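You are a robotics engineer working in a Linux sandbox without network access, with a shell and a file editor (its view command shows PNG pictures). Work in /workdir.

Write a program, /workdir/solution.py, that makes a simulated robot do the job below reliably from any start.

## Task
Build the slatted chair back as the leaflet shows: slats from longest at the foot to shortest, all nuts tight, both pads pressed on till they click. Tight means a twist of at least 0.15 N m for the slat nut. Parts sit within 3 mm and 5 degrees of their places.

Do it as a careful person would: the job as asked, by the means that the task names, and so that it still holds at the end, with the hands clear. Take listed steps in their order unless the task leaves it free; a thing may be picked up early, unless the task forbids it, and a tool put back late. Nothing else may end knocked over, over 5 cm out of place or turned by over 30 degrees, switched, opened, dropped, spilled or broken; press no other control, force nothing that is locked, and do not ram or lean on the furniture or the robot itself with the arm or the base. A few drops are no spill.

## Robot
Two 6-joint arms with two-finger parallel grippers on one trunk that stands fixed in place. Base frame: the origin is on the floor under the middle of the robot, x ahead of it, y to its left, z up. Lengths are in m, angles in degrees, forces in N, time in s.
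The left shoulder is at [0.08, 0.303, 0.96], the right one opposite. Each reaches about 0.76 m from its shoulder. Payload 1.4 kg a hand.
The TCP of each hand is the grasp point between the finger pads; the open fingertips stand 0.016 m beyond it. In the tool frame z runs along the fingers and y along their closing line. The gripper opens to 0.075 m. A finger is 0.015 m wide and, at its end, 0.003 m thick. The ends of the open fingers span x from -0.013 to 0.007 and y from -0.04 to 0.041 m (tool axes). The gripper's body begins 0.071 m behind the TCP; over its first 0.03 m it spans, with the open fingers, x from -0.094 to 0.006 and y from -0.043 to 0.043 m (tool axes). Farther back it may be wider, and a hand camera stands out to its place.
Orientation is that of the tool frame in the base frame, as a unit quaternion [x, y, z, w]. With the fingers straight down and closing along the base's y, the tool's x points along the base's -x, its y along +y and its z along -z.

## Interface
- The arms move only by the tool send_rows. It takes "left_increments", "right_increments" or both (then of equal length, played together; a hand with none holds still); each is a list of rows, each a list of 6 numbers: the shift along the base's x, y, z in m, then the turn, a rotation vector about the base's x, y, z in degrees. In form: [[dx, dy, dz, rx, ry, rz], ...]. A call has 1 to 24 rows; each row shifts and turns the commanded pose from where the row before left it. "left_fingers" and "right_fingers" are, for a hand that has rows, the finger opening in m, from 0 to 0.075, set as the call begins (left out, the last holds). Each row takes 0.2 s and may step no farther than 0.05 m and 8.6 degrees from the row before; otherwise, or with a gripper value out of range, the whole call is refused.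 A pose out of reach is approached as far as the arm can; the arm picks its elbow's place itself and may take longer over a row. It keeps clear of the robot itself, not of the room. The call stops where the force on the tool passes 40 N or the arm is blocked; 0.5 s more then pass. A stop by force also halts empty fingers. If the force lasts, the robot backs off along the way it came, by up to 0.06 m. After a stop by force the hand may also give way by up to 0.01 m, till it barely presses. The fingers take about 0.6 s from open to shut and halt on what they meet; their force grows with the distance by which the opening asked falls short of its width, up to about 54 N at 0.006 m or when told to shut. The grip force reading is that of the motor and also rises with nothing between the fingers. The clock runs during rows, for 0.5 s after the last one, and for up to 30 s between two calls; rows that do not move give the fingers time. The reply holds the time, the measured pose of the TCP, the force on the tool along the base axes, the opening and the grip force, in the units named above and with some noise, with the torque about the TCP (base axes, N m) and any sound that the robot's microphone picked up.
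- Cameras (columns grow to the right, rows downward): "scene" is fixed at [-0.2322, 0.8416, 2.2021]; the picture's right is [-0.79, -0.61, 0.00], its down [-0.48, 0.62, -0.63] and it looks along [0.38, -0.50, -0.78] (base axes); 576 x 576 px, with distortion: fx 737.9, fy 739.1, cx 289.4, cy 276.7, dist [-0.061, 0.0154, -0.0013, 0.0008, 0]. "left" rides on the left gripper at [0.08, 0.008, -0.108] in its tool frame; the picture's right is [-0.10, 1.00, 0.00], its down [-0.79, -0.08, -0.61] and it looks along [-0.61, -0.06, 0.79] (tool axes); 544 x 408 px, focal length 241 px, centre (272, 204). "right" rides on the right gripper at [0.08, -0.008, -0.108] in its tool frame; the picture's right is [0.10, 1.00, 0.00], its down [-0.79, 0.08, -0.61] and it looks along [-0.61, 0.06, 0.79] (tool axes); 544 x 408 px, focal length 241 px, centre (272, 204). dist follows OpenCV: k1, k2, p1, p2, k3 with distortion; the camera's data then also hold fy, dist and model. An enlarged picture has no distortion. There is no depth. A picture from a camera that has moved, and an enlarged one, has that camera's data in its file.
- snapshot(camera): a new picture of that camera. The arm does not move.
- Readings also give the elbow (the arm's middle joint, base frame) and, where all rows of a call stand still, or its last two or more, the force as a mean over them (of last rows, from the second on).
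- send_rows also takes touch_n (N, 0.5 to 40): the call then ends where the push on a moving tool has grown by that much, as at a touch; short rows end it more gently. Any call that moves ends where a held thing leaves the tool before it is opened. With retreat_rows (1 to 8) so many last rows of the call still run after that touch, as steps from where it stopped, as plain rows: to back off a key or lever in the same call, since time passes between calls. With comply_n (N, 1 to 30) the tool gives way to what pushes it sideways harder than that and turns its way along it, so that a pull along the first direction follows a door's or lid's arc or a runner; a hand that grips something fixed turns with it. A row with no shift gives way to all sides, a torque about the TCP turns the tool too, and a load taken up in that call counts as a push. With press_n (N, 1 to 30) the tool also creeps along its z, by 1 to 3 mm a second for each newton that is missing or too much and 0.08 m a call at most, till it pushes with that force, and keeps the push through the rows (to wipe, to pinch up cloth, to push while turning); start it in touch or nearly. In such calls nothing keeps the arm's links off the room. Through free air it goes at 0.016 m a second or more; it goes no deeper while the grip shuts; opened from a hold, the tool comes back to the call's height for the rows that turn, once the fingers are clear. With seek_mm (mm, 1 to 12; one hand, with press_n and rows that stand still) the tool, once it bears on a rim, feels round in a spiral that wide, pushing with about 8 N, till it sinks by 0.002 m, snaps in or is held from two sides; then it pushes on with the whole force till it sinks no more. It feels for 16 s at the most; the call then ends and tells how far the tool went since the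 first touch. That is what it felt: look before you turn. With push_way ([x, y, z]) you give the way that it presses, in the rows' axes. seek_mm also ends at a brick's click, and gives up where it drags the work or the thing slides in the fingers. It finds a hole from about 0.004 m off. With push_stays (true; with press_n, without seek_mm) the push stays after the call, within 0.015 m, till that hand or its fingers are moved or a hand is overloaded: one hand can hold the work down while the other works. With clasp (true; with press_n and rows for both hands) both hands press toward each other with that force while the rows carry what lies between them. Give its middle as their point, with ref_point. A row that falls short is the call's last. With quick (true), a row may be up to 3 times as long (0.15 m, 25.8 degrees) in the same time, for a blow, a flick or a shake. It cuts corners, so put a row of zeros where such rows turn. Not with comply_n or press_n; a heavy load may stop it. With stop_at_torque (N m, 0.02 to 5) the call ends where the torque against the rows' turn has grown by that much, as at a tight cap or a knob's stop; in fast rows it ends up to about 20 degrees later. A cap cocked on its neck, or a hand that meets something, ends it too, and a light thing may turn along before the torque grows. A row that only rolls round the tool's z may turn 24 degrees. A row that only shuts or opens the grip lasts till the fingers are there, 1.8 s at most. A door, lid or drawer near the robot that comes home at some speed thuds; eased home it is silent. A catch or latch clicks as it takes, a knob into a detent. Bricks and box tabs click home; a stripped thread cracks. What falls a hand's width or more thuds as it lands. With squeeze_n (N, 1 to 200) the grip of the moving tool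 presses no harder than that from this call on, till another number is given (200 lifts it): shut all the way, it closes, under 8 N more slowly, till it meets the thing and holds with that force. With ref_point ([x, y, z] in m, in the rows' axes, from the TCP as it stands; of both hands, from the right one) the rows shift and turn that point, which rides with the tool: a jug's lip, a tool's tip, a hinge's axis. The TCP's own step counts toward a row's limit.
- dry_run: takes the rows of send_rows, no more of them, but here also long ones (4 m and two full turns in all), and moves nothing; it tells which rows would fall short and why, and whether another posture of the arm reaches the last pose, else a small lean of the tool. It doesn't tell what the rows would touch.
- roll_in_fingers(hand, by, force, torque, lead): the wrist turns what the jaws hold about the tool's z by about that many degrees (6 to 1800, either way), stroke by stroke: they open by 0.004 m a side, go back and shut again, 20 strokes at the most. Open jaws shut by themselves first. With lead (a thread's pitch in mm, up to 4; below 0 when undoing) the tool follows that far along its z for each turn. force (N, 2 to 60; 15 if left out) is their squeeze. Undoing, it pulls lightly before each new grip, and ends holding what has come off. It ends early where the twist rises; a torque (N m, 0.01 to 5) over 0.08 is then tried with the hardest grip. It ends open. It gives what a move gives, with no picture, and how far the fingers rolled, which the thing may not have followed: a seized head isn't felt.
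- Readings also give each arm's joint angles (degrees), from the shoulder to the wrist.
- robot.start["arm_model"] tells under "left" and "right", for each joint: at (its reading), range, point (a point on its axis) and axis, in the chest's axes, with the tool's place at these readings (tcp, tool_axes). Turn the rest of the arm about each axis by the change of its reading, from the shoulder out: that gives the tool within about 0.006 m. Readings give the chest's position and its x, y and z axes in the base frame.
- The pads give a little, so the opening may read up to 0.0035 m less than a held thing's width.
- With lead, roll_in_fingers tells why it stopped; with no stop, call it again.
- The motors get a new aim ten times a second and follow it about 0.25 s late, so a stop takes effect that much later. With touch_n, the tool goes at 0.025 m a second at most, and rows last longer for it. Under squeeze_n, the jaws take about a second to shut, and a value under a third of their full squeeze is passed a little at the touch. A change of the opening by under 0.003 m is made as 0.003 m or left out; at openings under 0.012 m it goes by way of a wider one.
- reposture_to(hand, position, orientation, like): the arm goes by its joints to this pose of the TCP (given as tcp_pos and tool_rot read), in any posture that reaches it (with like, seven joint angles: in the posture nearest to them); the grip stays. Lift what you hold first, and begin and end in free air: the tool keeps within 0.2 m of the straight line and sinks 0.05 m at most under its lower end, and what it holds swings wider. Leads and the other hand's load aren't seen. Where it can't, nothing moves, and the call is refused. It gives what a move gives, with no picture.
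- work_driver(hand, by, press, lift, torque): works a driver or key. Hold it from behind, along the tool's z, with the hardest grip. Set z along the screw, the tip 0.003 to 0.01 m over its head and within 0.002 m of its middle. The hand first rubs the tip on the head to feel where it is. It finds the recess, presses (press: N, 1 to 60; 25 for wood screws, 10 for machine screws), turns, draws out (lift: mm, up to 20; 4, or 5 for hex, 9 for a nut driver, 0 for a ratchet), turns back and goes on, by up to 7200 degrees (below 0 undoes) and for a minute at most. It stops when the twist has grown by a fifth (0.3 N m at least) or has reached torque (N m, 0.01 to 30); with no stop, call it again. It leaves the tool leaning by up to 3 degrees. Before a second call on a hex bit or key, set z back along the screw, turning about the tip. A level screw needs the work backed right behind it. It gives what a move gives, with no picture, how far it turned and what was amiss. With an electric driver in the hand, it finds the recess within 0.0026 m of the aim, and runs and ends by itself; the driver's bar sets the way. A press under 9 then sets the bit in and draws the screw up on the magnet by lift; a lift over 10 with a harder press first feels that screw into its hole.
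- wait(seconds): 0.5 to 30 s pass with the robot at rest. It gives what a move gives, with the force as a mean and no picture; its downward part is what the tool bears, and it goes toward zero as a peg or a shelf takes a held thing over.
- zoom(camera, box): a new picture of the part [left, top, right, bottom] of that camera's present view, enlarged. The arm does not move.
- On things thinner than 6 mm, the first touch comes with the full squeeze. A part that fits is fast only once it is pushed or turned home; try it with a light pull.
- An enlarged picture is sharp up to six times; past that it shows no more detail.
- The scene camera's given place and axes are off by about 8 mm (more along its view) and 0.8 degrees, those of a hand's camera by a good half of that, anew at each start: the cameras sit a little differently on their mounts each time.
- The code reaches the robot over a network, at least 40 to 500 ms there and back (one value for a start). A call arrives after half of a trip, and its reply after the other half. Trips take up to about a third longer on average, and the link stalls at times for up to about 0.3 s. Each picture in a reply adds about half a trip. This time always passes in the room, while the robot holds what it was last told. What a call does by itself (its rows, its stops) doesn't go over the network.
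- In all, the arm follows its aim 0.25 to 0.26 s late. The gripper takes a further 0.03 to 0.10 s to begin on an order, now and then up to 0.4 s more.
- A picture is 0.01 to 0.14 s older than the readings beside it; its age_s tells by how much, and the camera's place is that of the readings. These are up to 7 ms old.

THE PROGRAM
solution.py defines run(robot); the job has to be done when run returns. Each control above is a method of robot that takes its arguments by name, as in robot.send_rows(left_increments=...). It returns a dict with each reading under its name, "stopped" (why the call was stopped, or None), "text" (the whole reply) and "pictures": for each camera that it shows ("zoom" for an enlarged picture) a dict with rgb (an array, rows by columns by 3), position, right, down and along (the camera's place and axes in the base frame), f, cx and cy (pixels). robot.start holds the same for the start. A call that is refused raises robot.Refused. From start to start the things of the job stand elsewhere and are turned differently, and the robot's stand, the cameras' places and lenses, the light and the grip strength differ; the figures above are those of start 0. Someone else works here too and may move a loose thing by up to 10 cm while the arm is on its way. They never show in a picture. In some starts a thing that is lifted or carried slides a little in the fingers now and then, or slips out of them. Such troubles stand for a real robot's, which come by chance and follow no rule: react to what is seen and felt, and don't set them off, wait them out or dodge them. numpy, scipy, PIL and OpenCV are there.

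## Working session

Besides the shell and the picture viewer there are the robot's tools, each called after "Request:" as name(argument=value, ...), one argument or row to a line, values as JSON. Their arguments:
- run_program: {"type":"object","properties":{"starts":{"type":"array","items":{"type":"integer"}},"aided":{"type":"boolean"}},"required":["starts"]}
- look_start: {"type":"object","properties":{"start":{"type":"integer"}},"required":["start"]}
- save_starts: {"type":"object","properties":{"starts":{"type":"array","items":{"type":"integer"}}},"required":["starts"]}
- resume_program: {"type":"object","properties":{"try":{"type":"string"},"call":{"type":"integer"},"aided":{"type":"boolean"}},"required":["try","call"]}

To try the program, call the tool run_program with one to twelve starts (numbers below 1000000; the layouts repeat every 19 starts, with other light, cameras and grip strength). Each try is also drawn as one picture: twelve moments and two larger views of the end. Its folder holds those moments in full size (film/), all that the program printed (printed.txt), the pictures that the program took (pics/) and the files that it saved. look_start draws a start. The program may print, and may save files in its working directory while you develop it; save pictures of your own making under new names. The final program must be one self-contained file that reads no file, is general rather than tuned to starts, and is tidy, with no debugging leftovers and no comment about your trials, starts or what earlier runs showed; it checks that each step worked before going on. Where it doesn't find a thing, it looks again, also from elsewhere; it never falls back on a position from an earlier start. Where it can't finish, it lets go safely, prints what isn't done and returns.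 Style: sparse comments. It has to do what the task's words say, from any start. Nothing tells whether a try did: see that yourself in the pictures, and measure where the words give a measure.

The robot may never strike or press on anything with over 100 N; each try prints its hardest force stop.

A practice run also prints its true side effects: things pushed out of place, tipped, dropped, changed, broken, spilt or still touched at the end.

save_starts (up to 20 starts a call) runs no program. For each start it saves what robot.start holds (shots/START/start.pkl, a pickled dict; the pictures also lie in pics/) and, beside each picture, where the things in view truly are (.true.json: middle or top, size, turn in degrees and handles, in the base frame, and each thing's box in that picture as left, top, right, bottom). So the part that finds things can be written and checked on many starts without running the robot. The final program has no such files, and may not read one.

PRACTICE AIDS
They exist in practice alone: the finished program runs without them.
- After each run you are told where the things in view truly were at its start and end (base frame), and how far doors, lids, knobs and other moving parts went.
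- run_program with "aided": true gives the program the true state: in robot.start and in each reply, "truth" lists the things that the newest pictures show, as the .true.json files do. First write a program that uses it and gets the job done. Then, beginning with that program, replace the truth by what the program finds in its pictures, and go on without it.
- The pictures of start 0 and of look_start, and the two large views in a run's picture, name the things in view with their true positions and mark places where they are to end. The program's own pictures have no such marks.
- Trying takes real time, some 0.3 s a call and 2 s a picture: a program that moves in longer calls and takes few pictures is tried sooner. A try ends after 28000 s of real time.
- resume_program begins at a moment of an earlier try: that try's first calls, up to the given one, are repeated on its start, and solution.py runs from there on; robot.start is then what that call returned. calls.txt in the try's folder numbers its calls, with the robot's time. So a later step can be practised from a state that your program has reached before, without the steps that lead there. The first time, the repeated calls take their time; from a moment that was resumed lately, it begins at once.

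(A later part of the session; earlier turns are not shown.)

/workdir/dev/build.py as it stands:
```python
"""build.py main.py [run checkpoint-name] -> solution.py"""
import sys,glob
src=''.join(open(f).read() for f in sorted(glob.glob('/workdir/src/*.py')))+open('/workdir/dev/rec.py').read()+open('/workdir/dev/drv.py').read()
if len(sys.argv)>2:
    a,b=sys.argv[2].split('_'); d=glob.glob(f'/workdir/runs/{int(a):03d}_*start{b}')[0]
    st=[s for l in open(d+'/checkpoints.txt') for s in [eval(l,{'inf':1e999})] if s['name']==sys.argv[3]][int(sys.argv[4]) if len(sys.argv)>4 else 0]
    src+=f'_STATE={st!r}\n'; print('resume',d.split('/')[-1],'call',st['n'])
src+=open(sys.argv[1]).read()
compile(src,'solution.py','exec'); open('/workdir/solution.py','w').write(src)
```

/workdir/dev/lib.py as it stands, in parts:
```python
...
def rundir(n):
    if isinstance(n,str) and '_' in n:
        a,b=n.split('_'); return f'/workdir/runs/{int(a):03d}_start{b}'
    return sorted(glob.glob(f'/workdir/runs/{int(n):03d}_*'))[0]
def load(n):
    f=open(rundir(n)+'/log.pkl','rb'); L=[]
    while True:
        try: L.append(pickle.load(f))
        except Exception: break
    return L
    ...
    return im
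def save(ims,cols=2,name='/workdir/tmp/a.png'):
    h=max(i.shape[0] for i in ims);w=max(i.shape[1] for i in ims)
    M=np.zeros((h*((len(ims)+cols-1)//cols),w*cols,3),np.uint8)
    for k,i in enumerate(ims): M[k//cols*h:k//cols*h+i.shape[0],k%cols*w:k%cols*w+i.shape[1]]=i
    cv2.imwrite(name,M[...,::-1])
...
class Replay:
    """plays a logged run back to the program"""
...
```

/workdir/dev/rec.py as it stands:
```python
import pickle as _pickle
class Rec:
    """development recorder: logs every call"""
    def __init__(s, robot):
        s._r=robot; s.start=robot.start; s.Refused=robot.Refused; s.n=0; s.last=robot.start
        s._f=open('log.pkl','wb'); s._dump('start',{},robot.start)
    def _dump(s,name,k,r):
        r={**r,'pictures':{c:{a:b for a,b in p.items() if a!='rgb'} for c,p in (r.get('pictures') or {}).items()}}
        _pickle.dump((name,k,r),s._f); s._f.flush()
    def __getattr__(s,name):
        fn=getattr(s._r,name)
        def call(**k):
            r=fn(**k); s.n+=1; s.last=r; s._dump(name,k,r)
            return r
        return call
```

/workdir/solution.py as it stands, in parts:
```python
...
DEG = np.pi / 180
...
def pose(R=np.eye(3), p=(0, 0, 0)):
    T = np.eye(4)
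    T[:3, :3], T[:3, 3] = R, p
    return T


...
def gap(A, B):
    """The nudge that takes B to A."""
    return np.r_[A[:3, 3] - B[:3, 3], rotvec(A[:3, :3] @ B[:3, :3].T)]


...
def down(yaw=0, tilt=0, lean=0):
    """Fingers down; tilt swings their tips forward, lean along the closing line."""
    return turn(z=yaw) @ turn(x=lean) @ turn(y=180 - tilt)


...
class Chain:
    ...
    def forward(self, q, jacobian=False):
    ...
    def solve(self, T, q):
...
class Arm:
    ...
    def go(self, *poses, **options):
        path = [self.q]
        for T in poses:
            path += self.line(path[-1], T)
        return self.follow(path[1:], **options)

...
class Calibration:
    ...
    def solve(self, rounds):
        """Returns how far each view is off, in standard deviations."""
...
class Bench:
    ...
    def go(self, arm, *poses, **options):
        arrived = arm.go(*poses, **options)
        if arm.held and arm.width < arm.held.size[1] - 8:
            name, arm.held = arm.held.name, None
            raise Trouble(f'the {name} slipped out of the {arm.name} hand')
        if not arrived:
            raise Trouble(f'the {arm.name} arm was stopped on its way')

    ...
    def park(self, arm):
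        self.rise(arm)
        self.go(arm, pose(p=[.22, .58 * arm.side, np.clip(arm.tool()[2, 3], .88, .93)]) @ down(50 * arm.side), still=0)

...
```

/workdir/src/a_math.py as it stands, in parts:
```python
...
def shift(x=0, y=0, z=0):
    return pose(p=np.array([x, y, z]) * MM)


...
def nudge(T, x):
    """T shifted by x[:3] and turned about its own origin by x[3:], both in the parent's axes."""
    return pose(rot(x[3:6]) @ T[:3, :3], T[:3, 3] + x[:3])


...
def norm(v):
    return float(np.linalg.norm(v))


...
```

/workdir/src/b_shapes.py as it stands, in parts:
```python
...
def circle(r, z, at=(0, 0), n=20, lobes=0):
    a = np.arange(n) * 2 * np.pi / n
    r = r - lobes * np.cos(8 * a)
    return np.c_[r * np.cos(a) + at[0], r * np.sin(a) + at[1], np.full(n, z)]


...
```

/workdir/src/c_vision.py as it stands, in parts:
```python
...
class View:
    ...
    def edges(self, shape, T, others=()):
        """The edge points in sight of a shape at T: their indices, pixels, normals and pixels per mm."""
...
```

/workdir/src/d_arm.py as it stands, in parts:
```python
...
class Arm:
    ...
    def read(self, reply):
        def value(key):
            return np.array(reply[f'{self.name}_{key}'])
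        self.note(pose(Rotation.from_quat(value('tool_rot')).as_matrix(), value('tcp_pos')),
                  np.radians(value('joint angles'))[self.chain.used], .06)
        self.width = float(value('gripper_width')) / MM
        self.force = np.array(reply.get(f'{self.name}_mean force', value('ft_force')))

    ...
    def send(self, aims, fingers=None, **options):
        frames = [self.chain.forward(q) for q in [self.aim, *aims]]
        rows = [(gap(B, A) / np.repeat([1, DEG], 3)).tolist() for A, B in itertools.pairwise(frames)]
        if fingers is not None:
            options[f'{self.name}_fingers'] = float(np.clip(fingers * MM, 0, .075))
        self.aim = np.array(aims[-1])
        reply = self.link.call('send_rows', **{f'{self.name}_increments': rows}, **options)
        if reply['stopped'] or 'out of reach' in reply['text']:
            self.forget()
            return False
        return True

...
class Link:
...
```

```bash
cd /workdir && grep -v "every row" runs/012_start1/dry.txt | cut -c1-48 | tr '\n' ';'; echo; cut -c1-170 runs/013_start12/trace.txt | grep -v '^ *File\|^    \|^Trace' | head -90
```

```text
(0.18, -0.3, 0.76, 0, 0) 5/160! right hand would;(0.27, -0.3, 0.76, 0, 20) 6/159! right hand woul;(0.24, -0.3, 0.76, 0, 20) 0/166! right hand woul;(0.21, -0.3, 0.76, 0, 20) -7/172! right hand wou;(0.18, -0.3, 0.76, 0, 20) -17/178! right hand wo;(0.21, -0.3, 0.76, 50, 0) 9/156! right hand woul;(0.18, -0.3, 0.76, 50, 0) 3/163! right hand woul;(0.21, -0.3, 0.76, 90, 0) 4/162! right hand woul;(0.18, -0.3, 0.76, 90, 0) -2/168! right hand wou;(0.21, -0.3, 0.76, -90, 0) 4/162! right hand wou;(0.18, -0.3, 0.76, -90, 0) -2/168! right hand wo;(0.21, -0.3, 0.84, 0, 0) -8/145! right hand woul;(0.18, -0.3, 0.84, 0, 0) -15/151! right hand wou;(0.24, -0.3, 0.84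, 0, 20) -22/155! right hand wo;(0.21, -0.3, 0.84, 0, 20) -32/160! right hand wo;(0.18, -0.3, 0.84, 0, 20) -44/164! right hand wo;(0.18, -0.3, 0.84, 50, 0) -19/153! right hand wo;(0.18, -0.3, 0.84, 90, 0) -26/157! right hand wo;(0.18, -0.3, 0.84, -90, 0) -26/157! right hand w;(0.27, -0.18, 0.76, 0, 20) 12/150! right hand wo;(0.24, -0.18, 0.76, 0, 20) 8/156! right hand wou;(0.21, -0.18, 0.76, 0, 20) 4/161! right hand wou;(0.18, -0.18, 0.76, 0, 20) -0/165! right hand wo;(0.21, -0.18, 0.76, 50, 0) 17/144! right hand wo;(0.18, -0.18, 0.76, 50, 0) 14/149! right hand wo;(0.21, -0.18, 0.76, 90, 0) 15/147! right hand wo;(0.18, -0.18, 0.76, 90, 0) 12/151! right hand wo;(0.21, -0.18, 0.76, -90, 0) 6/159! right hand wo;(0.18, -0.18, 0.76, -90, 0) 1/165! right hand wo;(0.18, -0.18, 0.84, 50, 0) -3/141! right hand wo;(0.18, -0.18, 0.84, 90, 0) -5/144! right hand wo;(0.18, -0.18, 0.84, -90, 0) -22/155! right hand ;(0.21, -0.05, 0.76, 0, 0) 30/123! right hand wou;(0.18, -0.05, 0.76, 0, 0) 27/128! right hand wou;(0.3, -0.05, 0.76, 0, 20) 29/122! right hand wou;(0.27, -0.05, 0.76, 0, 20) 27/127! right hand wo;(0.24, -0.05, 0.76, 0, 20) 24/131! right hand wo;(0.21, -0.05, 0.76, 0, 20) 22/135! right hand wo;(0.18, -0.05, 0.76, 0, 20) 20/137! right hand wo;(0.3, -0.05, 0.76, 50, 0) 41/101! right hand wou;(0.27, -0.05, 0.76, 50, 0) 38/108! right hand wo;(0.24, -0.05, 0.76, 50, 0) 35/113! right hand wo;(0.21, -0.05, 0.76, 50, 0) 32/118! right hand wo;(0.18, -0.05, 0.76, 50, 0) 30/122! right hand wo;(0.3, -0.05, 0.76, 90, 0) 39/105! right hand wou;(0.27, -0.05, 0.76, 90, 0) 36/110! right hand wo;(0.24, -0.05, 0.76, 90, 0) 34/115! right hand wo;(0.21, -0.05, 0.76, 90, 0) 32/119! right hand wo;(0.18, -0.05, 0.76, 90, 0) 30/123! right hand wo;(0.3, -0.05, 0.76, -90, 0) 29/123! right hand wo;(0.27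, -0.05, 0.76, -90, 0) 26/129! right hand w;(0.24, -0.05, 0.76, -90, 0) 23/134! right hand w;(0.21, -0.05, 0.76, -90, 0) 20/139! right hand w;(0.18, -0.05, 0.76, -90, 0) 18/143! right hand w;(0.3, -0.05, 0.84, 0, 0) 30/100! right hand woul;(0.27, -0.05, 0.84, 0, 0) 25/106! right hand wou;(0.24, -0.05, 0.84, 0, 0) 22/112! right hand wou;(0.21, -0.05, 0.84, 0, 0) 18/117! right hand wou;(0.18, -0.05, 0.84, 0, 0) 15/122! right hand wou;(0.3, -0.05, 0.84, 0, 20) 18/116! right hand wou;(0.27, -0.05, 0.84, 0, 20) 14/121! right hand wo;(0.24, -0.05, 0.84, 0, 20) 11/125! right hand wo;(0.21, -0.05, 0.84, 0, 20) 9/128! right hand wou;(0.3, -0.05, 0.84, 50, 0) 32/96! right hand woul;(0.27, -0.05, 0.84, 50, 0) 28/102! right hand wo;(0.24, -0.05, 0.84, 50, 0) 25/107! right hand wo;(0.21, -0.05, 0.84, 50, 0) 21/112! right hand wo;(0.18, -0.05, 0.84, 50, 0) 19/116! right hand wo;(0.3, -0.05, 0.84, 90, 0) 30/99! right hand woul;(0.27, -0.05, 0.84, 90, 0) 26/105! right hand wo;(0.24, -0.05, 0.84, 90, 0) 23/110! right hand wo;(0.21, -0.05, 0.84, 90, 0) 20/114! right hand wo;(0.18, -0.05, 0.84, 90, 0) 18/117! right hand wo;(0.3, -0.05, 0.84, -90, 0) 18/117! right hand wo;(0.27, -0.05, 0.84, -90, 0) 14/123! right hand w;(0.24, -0.05, 0.84, -90, 0) 10/128! right hand w;(0.21, -0.05, 0.84, -90, 0) 6/132! right hand wo;(0.18, -0.05, 0.84, -90, 0) 2/136! right hand wo;
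  52  126.9 calibrated [370.19 -74.37 744.55] yaw -90.4 slope 0.0 [array([-3.16, -2.66,  2.37, -0.13, -1.14,  0.13]), array([-0.09,  2.2 ,  6.01,  0.62, -0.19,  0.32])]
  56  135.3 spine change [-0.2  -1.53  0.06 -0.17  0.2  -0.21] score 0.70 n 528
  59  140.6 grasp right miss [ 1.43  2.69  2.23  0.4  -0.48 -0.17] width 55.9
  60  143.7 pushed: miss [14.94  2.12  0.86  0.54 -3.06 -0.69] force [ 4.78  1.4  -0.07]
  61  145.3 pushed: miss [ 1.29  0.09 -0.16 -0.06 -0.41 -0.03] force [ 1.66  0.87 -0.71]
  64  148.9 spine change [ 1.84 -1.03 -1.9  -0.53  3.07  0.04] score 0.69 n 504
  64  148.9 pulled [310.11 -74.59 745.82] yaw -91.2 slope 0.3
  64  148.9 ===== buffer 1
  67  153.9 recognise buffer 0.79 n 410 [ 322.69 -312.54  743.74] yaw 99.3 slope 1.0 moved [ 2.69 -0.54 -3.81 -0.05 -0.97  9.25]
  67  153.9 plan [ 322.69 -312.54  743.74] yaw 99.3 slope 1.0 cost 0.6 ('right', 'tool yaw 9 tilt 1 lean -0')
  70  157.5 recognise buffer 0.82 n 382 [ 318.8  -313.52  744.88] yaw 99.6 slope 0.7 moved [-3.89 -0.98  1.14 -0.06  0.23  0.3 ]
  70  157.5 plan [ 318.8  -313.52  744.88] yaw 99.6 slope 0.7 cost 0.6 ('right', 'tool yaw 10 tilt 1 lean -0')
  73  164.2 grasp right miss [-1.74 -0.62  2.37 -0.04  0.67  0.19] width 34.8
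  76  166.4 grip change [-3.82  0.21  3.24  1.   -1.22  0.83] score 0.81
  76  166.4 insert right
  79  170.7 grip change [-0.03 -0.    0.04 -0.21 -0.12 -0.09] score 0.83
  79  170.7 spine change [ 1.52 -0.32 -1.03  0.2  -0.06  0.  ] score 0.75 n 581
  83  174.6 grip change [ 0.11 -0.01 -0.14 -0.06  0.23  0.02] score 0.82
  83  174.6 spine change [ 0.42  0.03  0.16  0.07 -0.04 -0.  ] score 0.77 n 370
  83  174.6 trim from [-1.55  0.13 21.53  0.1   0.2   0.04]
  86  179.2 trim to   [ 0.18  0.11 20.13 -0.02 -0.13 -0.  ]
  87  182.3 pushed: miss [ 1.48  1.1   1.97  0.34 -0.46 -0.06] force [-0.23 -0.4   1.16]
  91  185.5 spine change [-0.35  0.58  0.91  0.06 -0.04 -0.1 ] score 0.73 n 676
  91  185.5 recognise buffer 0.83 n 202 [314.05  13.94 760.98] yaw -91.1 slope 0.2 moved [ 0.3  -0.19 -1.12 -0.1   0.11  0.18]
  91  185.5 checked [ 0.3  -0.19 -1.12 -0.1   0.11  0.18]
  91  185.5 ===== buffer 2
  94  190.2 recognise buffer none at [ 508.   -370.    747.55] yaw 0.0 slope 0.0 best 0.50
  95  190.2 recognise buffer 0.81 n 402 [ 370.05 -506.83  753.06] yaw 89.5 slope 0.4 moved [-1.95  5.17  5.51 -0.33 -0.2  -0.55]
  95  190.2 plan [ 370.05 -506.83  753.06] yaw 89.5 slope 0.4 cost 0.7 ('right', 'tool yaw -91 tilt 0 lean 0')
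  98  195.5 recognise buffer 0.85 n 376 [ 369.86 -507.09  755.88] yaw 89.6 slope 0.9 moved [-0.19 -0.26  2.82 -0.22 -0.55  0.2 ]
  98  195.5 plan [ 369.86 -507.09  755.88] yaw 89.6 slope 0.9 cost 0.7 ('right', 'tool yaw -90 tilt 1 lean 1')
 101  201.7 grasp right miss [ 0.13 -1.02  2.14 -0.11  0.09 -0.4 ] width 30.9
 104  203.7 grip change [ 1.32  0.25  3.39  0.33 -1.28  0.03] score 0.80
 104  203.7 insert right
 108  211.6 grip change [ 0.25 -0.03 -0.37  0.57  0.03  0.12] score 0.83
 108  211.6 spine change [-0.49 -1.74 -1.47 -0.29  0.05 -0.14] score 0.69 n 417
 112  215.5 grip change [-0.07  0.01  0.13 -0.   -0.04  0.02] score 0.83
 112  215.5 spine change [ 0.03  0.09  0.27  0.08 -0.01 -0.11] score 0.69 n 248
 112  215.5 trim from [-1.33  0.25 23.37  0.12 -0.01 -0.01]
 114  218.3 trim to   [ 0.04  0.19 21.5  -0.02 -0.5   0.23]
 115  221.6 pushed: miss [ 0.53  0.85 18.48  0.41 -0.89  0.27] force [-0.93 -0.64 12.27]
 119  225.2 grip change [ 0.    0.04 -0.02 -0.06 -0.   -0.07] score 0.83
 119  225.2 spine change [-0.1   0.22  0.23 -0.02 -0.06  0.27] score 0.69 n 238
 119  225.2 trim from [ 0.03  0.97 21.1   0.48 -0.25 -0.  ]
 125  232.9 trim to   [-0.45 -0.61 23.19 -0.32  0.2  -0.01]
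 126  236.1 pushed: miss [ 0.36  0.02 18.48  0.16 -0.24 -0.03] force [-1.43 -0.51 11.57]
 130  239.7 grip change [-0.06 -0.02  0.02  0.08 -0.22 -0.09] score 0.82
 130  239.7 spine change [-0.48  0.43 -0.5  -0.26  0.16 -0.1 ] score 0.67 n 242
 130  239.7 trim from [-3.04 -3.64 20.94 -0.03  0.19  0.16]
 135  246.3 trim to   [-0.1   0.2  19.74  0.72 -0.27  0.43]
 136  249.3 pushed: miss [ 1.06 -0.38 18.99  0.39 -0.69 -0.05] force [-2.05 -0.76 11.08]
 140  253.0 grip change [ 0.07 -0.01 -0.09 -0.1   0.23  0.09] score 0.83
 140  253.0 spine change [ 0.26 -0.11  0.18  0.31 -0.04  0.07] score 0.68 n 245
 140  253.0 trim from [ 0.92  1.76 24.03  0.04 -0.3  -0.21]
 143  257.1 trim to   [ 0.11  0.07 23.21 -0.62 -0.06 -0.15]
 144  260.3 pushed: miss [ 1.8   2.21 18.85 -0.05 -0.58 -0.16] force [-0.25  0.17 12.07]
 148  263.9 grip change [-0.02  0.02 -0.03  0.07 -0.04 -0.04] score 0.82
 148  263.9 spine change [-0.05  0.05 -0.14 -0.03 -0.04 -0.07] score 0.70 n 242
 148  263.9 trim from [ 0.37  1.95 22.47  0.4  -0.16  0.49]
 154  271.6 trim to   [ 0.97  0.14 21.14  0.03 -0.2   0.37]
 155  274.8 pushed: miss [ 2.78  2.3  18.95  0.61 -0.64  0.25] force [-1.11 -0.67 11.8 ]
 155  274.8 TROUBLE in insert : the buffer does not go on
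 155  274.8 Traceback (most recent call last):
<run_path>.Trouble: the buffer does not go on
```

```bash
cd /workdir && grep "no clear posture" runs/012_start1/dry.txt | sed 's/ right hand.*//' | tr '\n' ';'; echo; grep "(0.3, -0.05, 0.76, 0, 20)\|(0.3, -0.05, 0.84, 50, 0)" runs/012_start1/dry.txt | cut -c1-330
cat > dev/rp.py <<'E'
"""rp.py run first last [scale cols]: replays a run with its own program and draws the last fits on the pictures of those calls"""
import sys,runpy
exec(open('/workdir/dev/lib.py').read())
run_=sys.argv[1]; first,last=int(sys.argv[2]),int(sys.argv[3]); scale=float(sys.argv[4]) if len(sys.argv)>4 else 1; cols=int(sys.argv[5]) if len(sys.argv)>5 else 2
r=Replay(run_,last+1); G={}; src=open(rundir(run_)+'/program.py').read(); os.chdir('/workdir/tmp'); open('trace.txt','w')
exec(compile(src,'program.py','exec'),G)
views=[]; pic=G['Arm'].picture
def picture(a,*x,**k):
    v=pic(a,*x,**k); v.n=r.n; v.fits={}
    if first<=r.n<=last: views.append(v)
    return v
G['Arm'].picture=picture
f0=G['fit']
def fit_(vs,shape,T,prior,others=(),*a):
    f=f0(vs,shape,T,prior,others,*a)
    for v in vs:
        if f.score>v.fits.get(id(shape),(0,))[0]: v.fits[id(shape)]=(f.score,shape,f.T,others)
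    return f
G['fit']=fit_
try: G['run'](r)
except End as e: print(e)
ims=[]
for v in views:
    im=cv2.resize(v.rgb.astype(np.uint8),None,fx=scale,fy=scale,interpolation=cv2.INTER_AREA if scale<1 else cv2.INTER_CUBIC)
    im=(255*(im/255)**.75).astype(np.uint8)
    for k,(s,sh,T,o) in enumerate(v.fits.values()):
        for p in ((v.edges(sh,T,o)[1]+.5)*scale-.5).round().astype(int): im[p[1],p[0]:p[0]+2]=[(255,0,0),(255,255,0),(0,255,0)][k%3]
    cv2.putText(im,f'{v.n} '+' '.join('%.2f'%f[0] for f in v.fits.values()),(4,14),0,.5,(255,0,255),1); ims.append(im)
if ims: save(ims,cols)
E
ls runs/013_start12 | head -20
```

```text
(0.18, -0.3, 0.76, 0, 0) 5/160!;(0.27, -0.3, 0.76, 0, 20) 6/159!;(0.24, -0.3, 0.76, 0, 20) 0/166!;(0.21, -0.3, 0.76, 0, 20) -7/172!;(0.18, -0.3, 0.76, 0, 20) -17/178!;(0.21, -0.3, 0.76, 50, 0) 9/156!;(0.18, -0.3, 0.76, 50, 0) 3/163!;(0.21, -0.3, 0.76, 90, 0) 4/162!;(0.18, -0.3, 0.76, 90, 0) -2/168!;(0.21, -0.3, 0.76, -90, 0) 4/162!;(0.18, -0.3, 0.76, -90, 0) -2/168!;(0.21, -0.3, 0.84, 0, 0) -8/145!;(0.18, -0.3, 0.84, 0, 0) -15/151!;(0.24, -0.3, 0.84, 0, 20) -22/155!;(0.21, -0.3, 0.84, 0, 20) -32/160!;(0.18, -0.3, 0.84, 0, 20) -44/164!;(0.18, -0.3, 0.84, 50, 0) -19/153!;(0.18, -0.3, 0.84, 90, 0) -26/157!;(0.18, -0.3, 0.84, -90, 0) -26/157!;(0.27, -0.18, 0.76, 0, 20) 12/150!;(0.24, -0.18, 0.76, 0, 20) 8/156!;(0.21, -0.18, 0.76, 0, 20) 4/161!;(0.18, -0.18, 0.76, 0, 20) -0/165!;(0.21, -0.18, 0.76, 50, 0) 17/144!;(0.18, -0.18, 0.76, 50, 0) 14/149!;(0.21, -0.18, 0.76, 90, 0) 15/147!;(0.18, -0.18, 0.76, 90, 0) 12/151!;(0.21, -0.18, 0.76, -90, 0) 6/159!;(0.18, -0.18, 0.76, -90, 0) 1/165!;(0.18, -0.18, 0.84, 50, 0) -3/141!;(0.18, -0.18, 0.84, 90, 0) -5/144!;(0.18, -0.18, 0.84, -90, 0) -22/155!;(0.21, -0.05, 0.76, 0, 0) 30/123!;(0.18, -0.05, 0.76, 0, 0) 27/128!;(0.3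, -0.05, 0.76, 0, 20) 29/122!;(0.27, -0.05, 0.76, 0, 20) 27/127!;(0.24, -0.05, 0.76, 0, 20) 24/131!;(0.21, -0.05, 0.76, 0, 20) 22/135!;(0.18, -0.05, 0.76, 0, 20) 20/137!;(0.3, -0.05, 0.76, 50, 0) 41/101!;(0.27, -0.05, 0.76, 50, 0) 38/108!;(0.24, -0.05, 0.76, 50, 0) 35/113!;(0.21, -0.05, 0.76, 50, 0) 32/118!;(0.18, -0.05, 0.76, 50, 0) 30/122!;(0.3, -0.05, 0.76, 90, 0) 39/105!;(0.27, -0.05, 0.76, 90, 0) 36/110!;(0.24, -0.05, 0.76, 90, 0) 34/115!;(0.21, -0.05, 0.76, 90, 0) 32/119!;(0.18, -0.05, 0.76, 90, 0) 30/123!;(0.3, -0.05, 0.76, -90, 0) 29/123!;(0.27, -0.05, 0.76, -90, 0) 26/129!;(0.24, -0.05, 0.76, -90, 0) 23/134!;(0.21, -0.05, 0.76, -90, 0) 20/139!;(0.18, -0.05, 0.76, -90, 0) 18/143!;(0.3, -0.05, 0.84, 0, 0) 30/100!;(0.27, -0.05, 0.84, 0, 0) 25/106!;(0.24, -0.05, 0.84, 0, 0) 22/112!;(0.21, -0.05, 0.84, 0, 0) 18/117!;(0.18, -0.05, 0.84, 0, 0) 15/122!;(0.3, -0.05, 0.84, 0, 20) 18/116!;(0.27, -0.05, 0.84, 0, 20) 14/121!;(0.24, -0.05, 0.84, 0, 20) 11/125!;(0.21, -0.05, 0.84, 0, 20) 9/128!;(0.3, -0.05, 0.84, 50, 0) 32/96!;(0.27, -0.05, 0.84, 50, 0) 28/102!;(0.24, -0.05, 0.84, 50, 0) 25/107!;(0.21, -0.05, 0.84, 50, 0) 21/112!;(0.18, -0.05, 0.84, 50, 0) 19/116!;(0.3, -0.05, 0.84, 90, 0) 30/99!;(0.27, -0.05, 0.84, 90, 0) 26/105!;(0.24, -0.05, 0.84, 90, 0) 23/110!;(0.21, -0.05, 0.84, 90, 0) 20/114!;(0.18, -0.05, 0.84, 90, 0) 18/117!;(0.3, -0.05, 0.84, -90, 0) 18/117!;(0.27, -0.05, 0.84, -90, 0) 14/123!;(0.24, -0.05, 0.84, -90, 0) 10/128!;(0.21, -0.05, 0.84, -90, 0) 6/132!;(0.18, -0.05, 0.84, -90, 0) 2/136!;
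(0.3, -0.05, 0.76, 0, 20) 29/122! right hand would fall short: row 1 (row 1: the arm would meet the robot's body; short by 0.009 m and 1.0 degrees; no clear posture reaches the last pose from here; it does with the tool turned by [10.0, 11.0, 4.0] degrees about the base axes)
(0.3, -0.05, 0.84, 50, 0) 32/96! right hand would fall short: row 1 (row 1: the arm would meet the other arm; short by 0.056 m and 10.0 degrees; no clear posture reaches the last pose from here; it does with the tool turned by [19.0, 23.0, 0.0] degrees about the base axes)
calls.txt
checkpoints.txt
film
film.png
log.pkl
pics
printed.txt
solution.py
trace.txt
```

```bash
cd /workdir && sed -i "s#/program.py'#/solution.py'#" dev/rp.py && python3 dev/rp.py 13_12 110 131 1 2 && cat > dev/e8.py <<'E'
@_guard
def run(job):
    job.park(job.left); a=job.right; a.go(pose(p=[.4,-.2,.88])@down()); T0=a.chain.forward(a.aim); rng=np.random.default_rng(0); n=0
    while n<700:
        v=rng.uniform([.17,-.6,.755,-115,-6,-10],[.36,.2,.93,115,27,10]); T=pose(p=v[:3])@down(*v[3:])
        sw=np.arctan2(v[1]+.3,v[0]-.06)/DEG
        if abs(v[3]-sw)>115: continue
        q=a.chain.solve(T,np.radians([sw,30,100,50,90,sw-v[3]]))
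        if q is None or (q<a.chain.low+.02).any() or (q>a.chain.high-.02).any() or q[2]<30*DEG: continue
        r=job.link.robot.dry_run(right_increments=[(gap(T,T0)/np.repeat([1,DEG],3)).tolist()]); n+=1
        open('dry.txt','a').write(repr((v.tolist(),q.tolist(),r['text']))+'\n')
E
python3 dev/build.py dev/e8.py
```

```text
log ends
```

View /workdir/tmp/a.png

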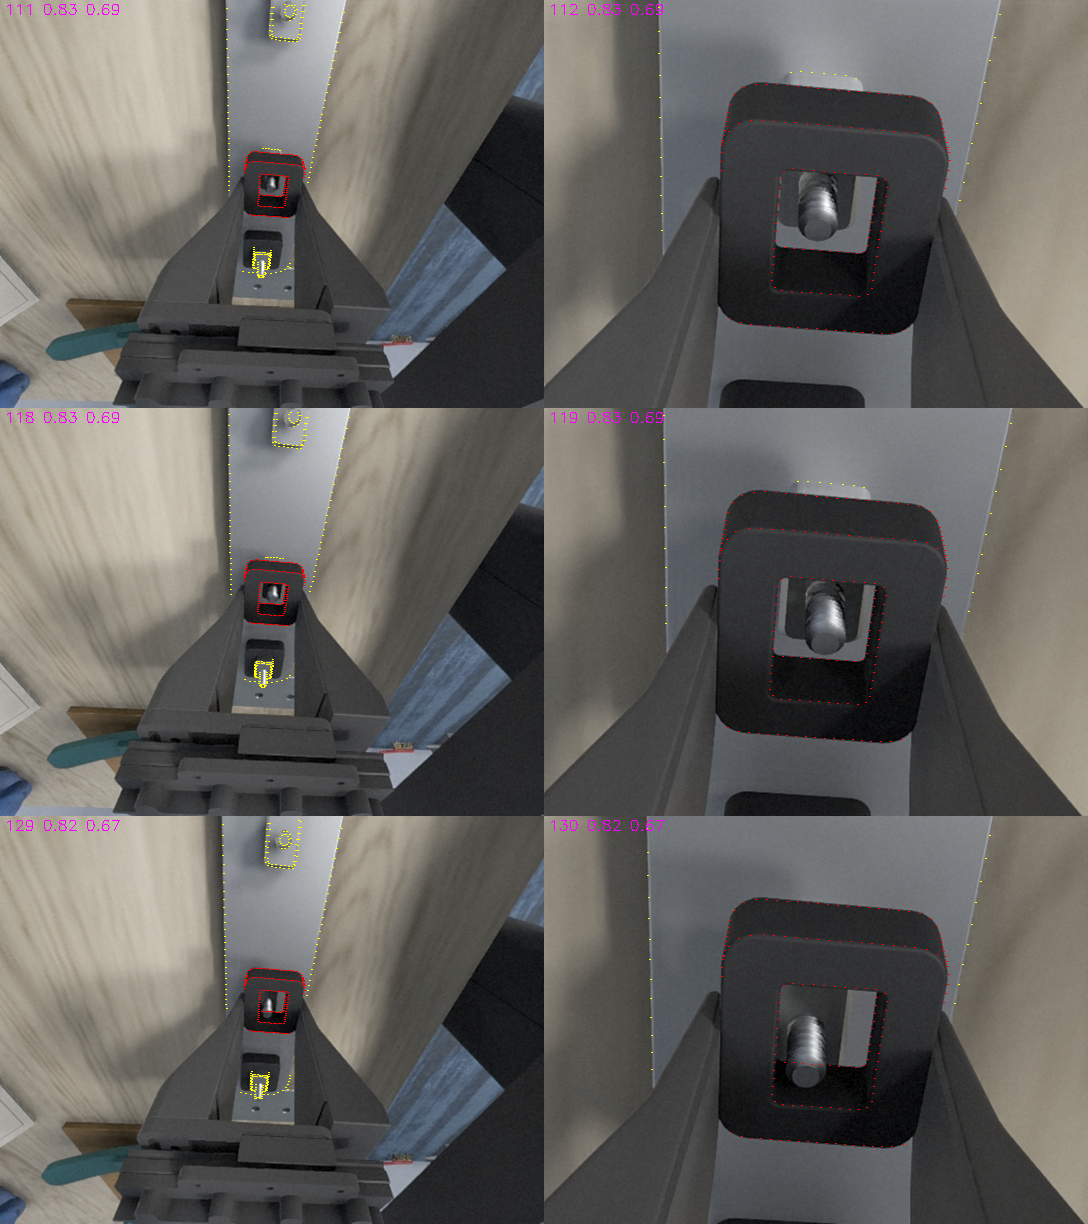

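Request:
run_program(
  starts=[1],
  aided=true,
)

```text
start 1: the program ran to its end; ended at 55 s after 702 calls; force stops 0; side effects: none; picture: runs/014_start1/film.png
truly, at the start (base frame, m): backrest spine middle [0.325, 0.001, 0.764], turned -92.0 degrees; rubber buffer middle [0.233, -0.436, 0.746], turned -80.0 degrees; extra long slat middle [0.325, 0.234, 0.778], turned -90.0 degrees; rubber buffer middle [0.239, -0.327, 0.746], turned 45.0 degrees; long slat middle [0.325, 0.444, 0.774], turned -90.0 degrees; rubber buffer middle [0.34, -0.405, 0.755], turned -128.0 degrees; medium slat middle [0.325, 0.374, 0.772], turned -90.0 degrees; rubber buffer middle [0.227, -0.218, 0.746], turned 89.0 degrees; short slat middle [0.325, 0.304, 0.769], turned -90.0 degrees; slat nut middle [0.388, -0.24, 0.762], turned -90.0 degrees; slat nut middle [0.388, -0.304, 0.762], turned -90.0 degrees; slat nut middle [0.388, -0.368, 0.762], turned -90.0 degrees; slat nut middle [0.38, -0.458, 0.756], turned -121.0 degrees; lumbar pad middle [0.462, -0.276, 0.763], turned 0.0 degrees; lumbar pad middle [0.462, -0.396, 0.763], turned 0.0 degrees; buffer board middle [0.4, -0.336, 0.751], turned -90.0 degrees
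truly, at the end (base frame, m): backrest spine middle [0.325, 0.001, 0.764], turned -92.0 degrees; rubber buffer middle [0.233, -0.436, 0.746], turned -80.0 degrees; extra long slat middle [0.325, 0.234, 0.778], turned -90.0 degrees; rubber buffer middle [0.239, -0.327, 0.746], turned 45.0 degrees; long slat middle [0.325, 0.444, 0.774], turned -90.0 degrees; rubber buffer middle [0.34, -0.405, 0.755], turned -128.0 degrees; medium slat middle [0.325, 0.374, 0.772], turned -90.0 degrees; rubber buffer middle [0.227, -0.218, 0.746], turned 89.0 degrees; short slat middle [0.325, 0.304, 0.769], turned -90.0 degrees; slat nut middle [0.388, -0.24, 0.762], turned -90.0 degrees; slat nut middle [0.388, -0.304, 0.762], turned -90.0 degrees; slat nut middle [0.388, -0.368, 0.762], turned -90.0 degrees; slat nut middle [0.38, -0.458, 0.756], turned -121.0 degrees; lumbar pad middle [0.462, -0.276, 0.763], turned 0.0 degrees; lumbar pad middle [0.462, -0.396, 0.763], turned 0.0 degrees; buffer board middle [0.4, -0.336, 0.751], turned -90.0 degrees
```

```bash
cd /workdir && cat > tmp/t5.py <<'E'
exec(open('dev/lib.py').read())
D=[eval(l) for l in open('runs/014_start1/dry.txt')]
import collections
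print(collections.Counter((t.split('(row 1: ')[1].split(';')[0] if 'row 1:' in t else t[:30], 'no clear' in t) for v,q,t in D))
class Rb: start=pickle.load(open('shots/1/start.pkl','rb'))
a=Link(Rb).arms[1]; ch=a.chain
X=[];Y=[]
for v,q,t in D:
    T=ch.forward(np.array(q)); bad='no clear' in t and 'body' in t
    if 'row 1:' in t and not bad: continue
    X.append(np.r_[(T@shift(80,0,-108))[:3,3],(T@shift(-42,0,-190))[:3,3],T[:3,3],np.array(q)[1:4]/DEG]);Y.append(bad)
X=np.array(X);Y=np.array(Y); print(len(Y),Y.sum()); np.save('tmp/dry.npy',np.c_[X,Y])
ims=[]
for (i,j,sx,sy) in ((0,1,1000,500),(0,2,1000,1500),(3,4,1000,500),(9,10,4,2.5),(9,11,4,2.5),(3,5,1000,1500)):
    im=np.full((420,380,3),255,np.uint8)
    for x,y in zip(X,Y): cv2.circle(im,(int((x[i]-X[:,i].min())*sx+5),int((x[j]-X[:,j].min())*sy+5)),2,(255,0,0) if y else (0,140,0),-1)
    cv2.putText(im,f'{i}:{X[:,i].min():.2f} x{sx} {j}:{X[:,j].min():.2f} x{sy}',(5,412),0,.5,(0,0,0),1); ims.append(im)
save(ims,3)
# trim steps
r=Replay('13_12'); link=Link(r); a=link.arms[1]; T=ch.forward(a.aim); aim=a.aim
for i in range(1,156):
    n,k,rep=r.L[i]
    if n!='send_rows': continue
    q0=a.q; a.read(rep); aim0=aim
    for row in k.get('right_increments',[]):
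        T=nudge(T,np.array(row)*np.repeat([1,DEG],3)); aim=a.chain.solve(T,aim) if i>1 else aim
    if i==1: T=a.chain.forward(a.chain.at)
    if 108<i<146 and len(k.get('right_increments',[])): print(i,'daim',(aim-aim0)/DEG,'dq',(a.q-q0)/DEG,'lag',(aim-a.q)/DEG)
E
python3 tmp/t5.py
```

```text
Counter({('every row is in reach', False): 604, ("the arm would meet the robot's body", True): 93, ("the arm would meet the robot's body", False): 3})
697 93
109 daim [-0.27  2.92  2.69 -5.21  0.78 -0.25] dq [ 0.02  2.61  1.91 -3.86  0.17 -0.12] lag [-0.21  1.23  0.08 -0.62  0.37 -0.7 ]
110 daim [ 0.05  0.81  0.08 -1.09  0.18 -0.07] dq [-0.    0.65 -0.06 -0.61  0.   -0.  ] lag [-0.15  1.39  0.21 -1.1   0.55 -0.76]
113 daim [ 0.    0.   -0.   -0.16  0.3   0.  ] dq [ 0.09  0.02  0.36 -1.05  0.4   0.01] lag [-0.24  1.37 -0.14 -0.21  0.44 -0.77]
114 daim [ 0.   -0.    0.    1.25  0.12  0.  ] dq [-0.06 -0.03  0.14  0.41  0.04 -0.18] lag [-0.18  1.4  -0.28  0.63  0.52 -0.6 ]
115 daim [-0.04  3.13  1.48 -5.46 -1.44  1.09] dq [-0.03  0.44  0.79 -1.82 -0.13  0.12] lag [-0.19  4.09  0.41 -3.01 -0.79  0.38]
116 daim [-0.1  -5.53 -2.8   7.   -0.11 -0.11] dq [-0.14 -0.52 -0.82  3.06 -0.51  0.02] lag [-0.14 -0.91 -1.58  0.93 -0.39  0.24]
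117 daim [-0.17  2.33  0.2  -2.56  0.91  0.24] dq [-0.07  0.18 -0.12 -1.52  0.18  0.09] lag [-0.24  1.24 -1.25 -0.1   0.34  0.39]
120 daim [ 0.   -0.    0.    0.9   0.25  0.  ] dq [-0.05  0.07 -0.08  0.16 -0.01 -0.03] lag [-0.2   1.17 -1.17  0.64  0.6   0.42]
121 daim [-0.    0.   -0.    0.37  0.18 -0.  ] dq [ 0.02 -0.01 -0.19  0.8   0.24 -0.04] lag [-0.22  1.18 -0.97  0.21  0.54  0.46]
122 daim [-0.   -0.    0.   -1.09 -0.    0.  ] dq [ 0.   -0.01 -0.28 -0.12  0.01  0.  ] lag [-0.22  1.19 -0.69 -0.76  0.53  0.45]
123 daim [ 0.   -0.    0.    1.83 -0.    0.  ] dq [-0.03  0.01 -0.04  0.85 -0.08 -0.05] lag [-0.2   1.18 -0.66  0.23  0.61  0.51]
124 daim [-0.    0.   -0.   -1.35  0.   -0.  ] dq [ 0.    0.    0.01 -0.16  0.06  0.04] lag [-0.2   1.18 -0.67 -0.96  0.55  0.47]
125 daim [-0.    0.   -0.   -0.25  0.   -0.  ] dq [-0.    0.02 -0.02 -0.06  0.05  0.09] lag [-0.2   1.16 -0.65 -1.15  0.5   0.37]
126 daim [ 0.37  3.09  2.55 -4.71 -1.09 -0.11] dq [ 0.17  0.56  1.02 -2.22 -0.14 -0.04] lag [ 0.    3.69  0.88 -3.64 -0.46  0.3 ]
127 daim [ 0.08 -5.63 -2.93  6.99 -0.12 -0.89] dq [ 0.13 -0.69 -0.81  2.67  0.03 -0.07] lag [-0.04 -1.24 -1.24  0.68 -0.61 -0.52]
128 daim [-0.11  2.41  1.64 -2.58  0.03 -0.07] dq [-0.06  0.19  0.53 -1.02 -0.1  -0.11] lag [-0.09  0.98 -0.12 -0.88 -0.48 -0.48]
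131 daim [ 0.   -0.    0.   -1.01 -0.    0.  ] dq [ 0.02  0.    0.01 -1.12  0.04 -0.04] lag [-0.11  0.98 -0.14 -0.77 -0.53 -0.44]
132 daim [-0.   -0.    0.    1.72 -0.1  -0.  ] dq [-0.1  -0.03  0.05  0.07 -0.29 -0.1 ] lag [-0.02  1.01 -0.19  0.87 -0.34 -0.35]
133 daim [ 0.    0.   -0.    0.17  0.93  0.  ] dq [0.02 0.04 0.01 0.08 0.17 0.01] lag [-0.04  0.97 -0.2   0.96  0.43 -0.35]
134 daim [ 0.   -0.   -0.    0.    0.14  0.  ] dq [-0.08 -0.01  0.02  0.22  0.05 -0.14] lag [ 0.05  0.98 -0.22  0.74  0.52 -0.21]
135 daim [-0.    0.    0.   -1.7   0.14 -0.  ] dq [-0.04  0.02 -0.04 -0.12 -0.01  0.03] lag [ 0.09  0.95 -0.18 -0.84  0.67 -0.24]
136 daim [ 0.13  3.67  0.43 -2.9   0.07  1.22] dq [ 0.28  0.63  0.   -0.68  0.55  0.78] lag [-0.06  3.99  0.24 -3.06  0.18  0.2 ]
137 daim [ 0.2  -5.71 -2.88  6.97 -0.92  0.02] dq [ 0.04 -0.75 -1.35  3.17 -0.41 -0.06] lag [ 0.11 -0.96 -1.29  0.74 -0.33  0.28]
138 daim [-0.03  2.55  1.61 -2.58 -0.18 -0.84] dq [-0.06  0.21  0.11 -1.38 -0.08 -0.08] lag [ 0.14  1.38  0.21 -0.46 -0.43 -0.48]
141 daim [ 0.   -0.    0.    1.56  0.99  0.  ] dq [0.09 0.12 0.03 0.64 0.19 0.01] lag [ 0.05  1.27  0.18  0.46  0.37 -0.49]
142 daim [-0.    0.   -0.    0.    0.24 -0.  ] dq [-0.01 -0.02  0.04 -0.03  0.   -0.01] lag [ 0.05  1.29  0.14  0.48  0.61 -0.48]
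143 daim [ 0.   -0.    0.   -1.26  0.15  0.  ] dq [ 0.04  0.05 -0.02 -0.14  0.27  0.02] lag [ 0.01  1.24  0.16 -0.63  0.49 -0.5 ]
144 daim [-0.26  2.76  1.94 -5.32 -1.43 -0.33] dq [-0.14  0.72  0.61 -2.09 -0.19 -0.12] lag [-0.11  3.28  1.49 -3.86 -0.74 -0.71]
145 daim [-0.22 -5.8  -2.92  6.98 -0.17 -0.22] dq [-0.09 -1.04 -0.81  2.91 -0.41 -0.23] lag [-0.24 -1.48 -0.61  0.21 -0.51 -0.7 ]
```

View /workdir/tmp/a.png

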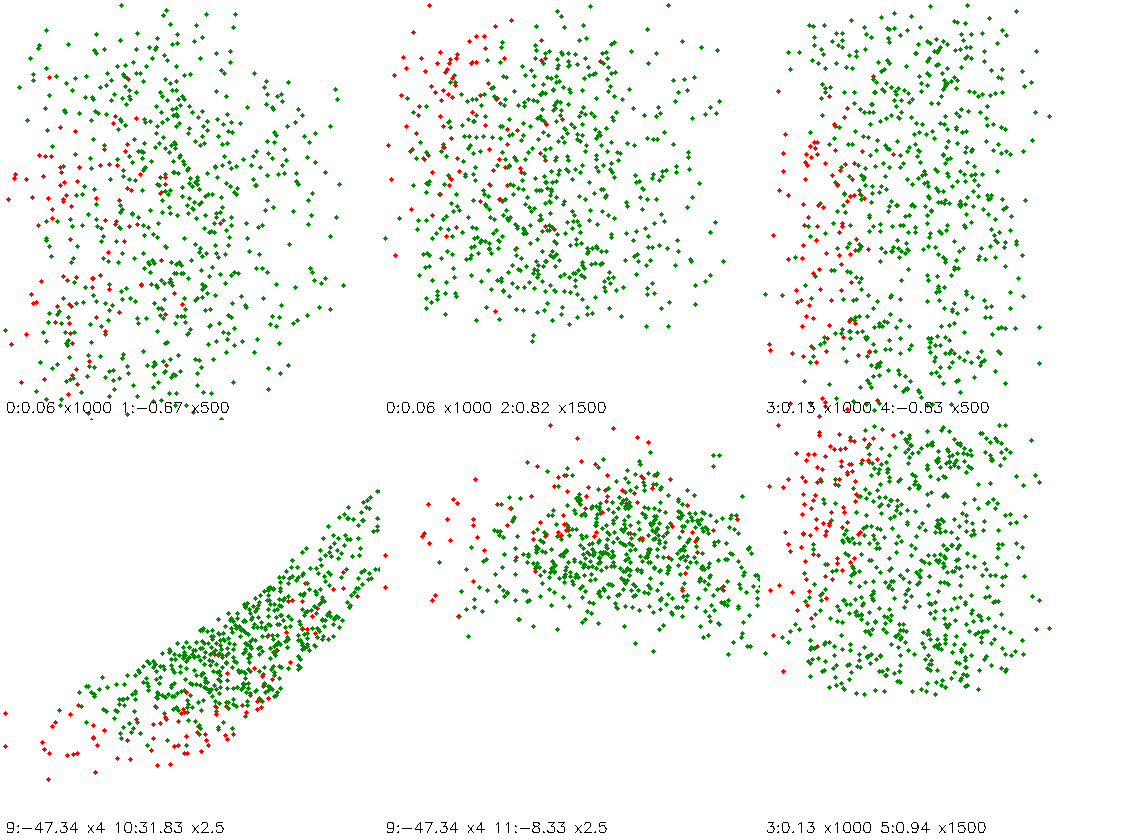

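```bash
cd /workdir && cat > tmp/t6.py <<'E'
exec(open('dev/lib.py').read())
from scipy.optimize import differential_evolution as de
D=[eval(l) for l in open('runs/014_start1/dry.txt')]
class Rb: start=pickle.load(open('shots/1/start.pkl','rb'))
ch=Link(Rb).arms[1].chain
Ts=[];Y=[]
for v,q,t in D:
    bad='no clear' in t and 'body' in t
    if 'row 1:' in t and not bad: continue
    Ts.append(ch.forward(np.array(q)));Y.append(bad)
Ts=np.array(Ts);Y=np.array(Y)
def dist(p):
    out=[]
    for (x,z,r) in (p[4:7],p[7:10]):
        P=(Ts@np.array([x,0,z,1]))[:,:3]
        d=np.c_[np.maximum(P[:,0]-p[0],0),np.maximum(np.abs(P[:,1])-p[1],0),np.maximum(P[:,2]-p[2],0)]
        out.append(np.linalg.norm(d,axis=1)-r)
    return np.min(out,0)
def loss(p):
    d=dist(p)*1000
    return (np.clip(d[Y]+1,0,15).sum()*3+np.clip(1-d[~Y],0,15).sum())
r=de(loss,[(0,.2),(.1,.5),(.7,1.1),(0,1),(-.1,.12),(-.2,0),(0,.2),(-.1,.12),(-.3,0),(0,.2)],seed=1,maxiter=400,popsize=25,tol=1e-4)
np.set_printoptions(precision=3); d=dist(r.x)*1000; print(r.x,r.fun,np.sort(d[Y])[-8:],np.sort(d[~Y])[:12])
E
python3 tmp/t6.py
```

```text
[ 0.113  0.407  0.899  0.635 -0.037 -0.1    0.116  0.047 -0.25   0.11 ] 241.23276040039252 [-1.001 -1.    -1.    -0.998 -0.993  8.345 11.208 26.069] [-22.896 -17.034 -15.226 -10.956  -8.842  -7.391  -6.985  -5.876  -5.114  -4.774  -4.588  -3.69 ]
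```

```bash
cd /workdir && cat >> tmp/t6.py <<'E'
Q=np.array([q for v,q,t in D if not('row 1:' in t and not('no clear' in t and 'body' in t))])/DEG
V=np.array([v for v,q,t in D if not('row 1:' in t and not('no clear' in t and 'body' in t))])
for i in np.argsort(-d*Y)[:3]: print('miss',V[i],Q[i])
def dist(p):
    out=[]
    for (x,z,r) in (p[2:5],p[5:8]):
        P=(Ts@np.array([x,0,z,1]))[:,:3]
        out.append(np.linalg.norm(np.c_[np.maximum(P[:,0]-.11,0),np.maximum(np.abs(P[:,1])-p[0],0),np.maximum(P[:,2]-p[1],0)],axis=1)-r)
    out.append((Q[:,1]-p[8])/300); out.append((p[9]-Q[:,2])/300)
    return np.min(out,0)
def loss(p):
    d=dist(p)*1000
    return (np.clip(d[Y]+2,0,30).sum()*10+np.clip(1-d[~Y],0,15).sum())
for seed in (1,2):
    r=de(loss,[(.1,.5),(.7,1.1),(-.1,.03),(-.25,0),(0,.2),(.03,.12),(-.3,0),(0,.2),(-50,0),(140,175)],seed=seed,maxiter=500,popsize=25,tol=1e-4)
    d=dist(r.x)*1000; print(r.x,r.fun,np.sort(d[Y])[-4:],np.sort(d[~Y])[:12],(d[~Y]<0).sum())
E
sed -i 's/maxiter=400/maxiter=150/' tmp/t6.py; python3 tmp/t6.py
```

```text
[ 0.112  0.409  0.898  0.705 -0.037 -0.099  0.116  0.061 -0.231  0.085] 242.00116850476698 [-1.126 -1.109 -1.105 -1.04  -1.039  8.165 11.179 25.837] [-23.887 -17.092 -15.262 -11.115  -8.888  -7.609  -7.15   -5.998  -5.243  -4.801  -4.746  -3.772]
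miss [ 0.186 -0.342  0.917 -6.298 23.551 -0.807] [-19.914 -47.342 147.354  56.864  85.328 -12.823]
miss [ 0.23  -0.299  0.841 -6.333 21.141 -6.536] [  8.454 -25.151 156.734  29.274 101.232  11.671]
miss [  0.176  -0.297   0.907 -84.073  -5.825  -0.358] [-24.749 -28.845 143.966  68.164  85.177  59.209]
[  0.411   0.865  -0.038  -0.086   0.127   0.085  -0.18    0.063 -28.245 156.134] 157.07243875364327 [-2.001 -2.    -2.    -1.999] [-28.976 -18.088 -17.088 -16.714 -12.488 -12.458 -10.042  -9.559  -9.296  -6.656  -6.097  -3.418] 18
[  0.412   0.865  -0.038  -0.086   0.127   0.083  -0.19    0.08  -28.245 156.134] 157.0660228991807 [-2. -2. -2. -2.] [-29.444 -18.087 -17.095 -16.72  -12.488 -12.458 -10.049  -9.572  -9.292  -6.656  -6.11   -3.418] 18
```

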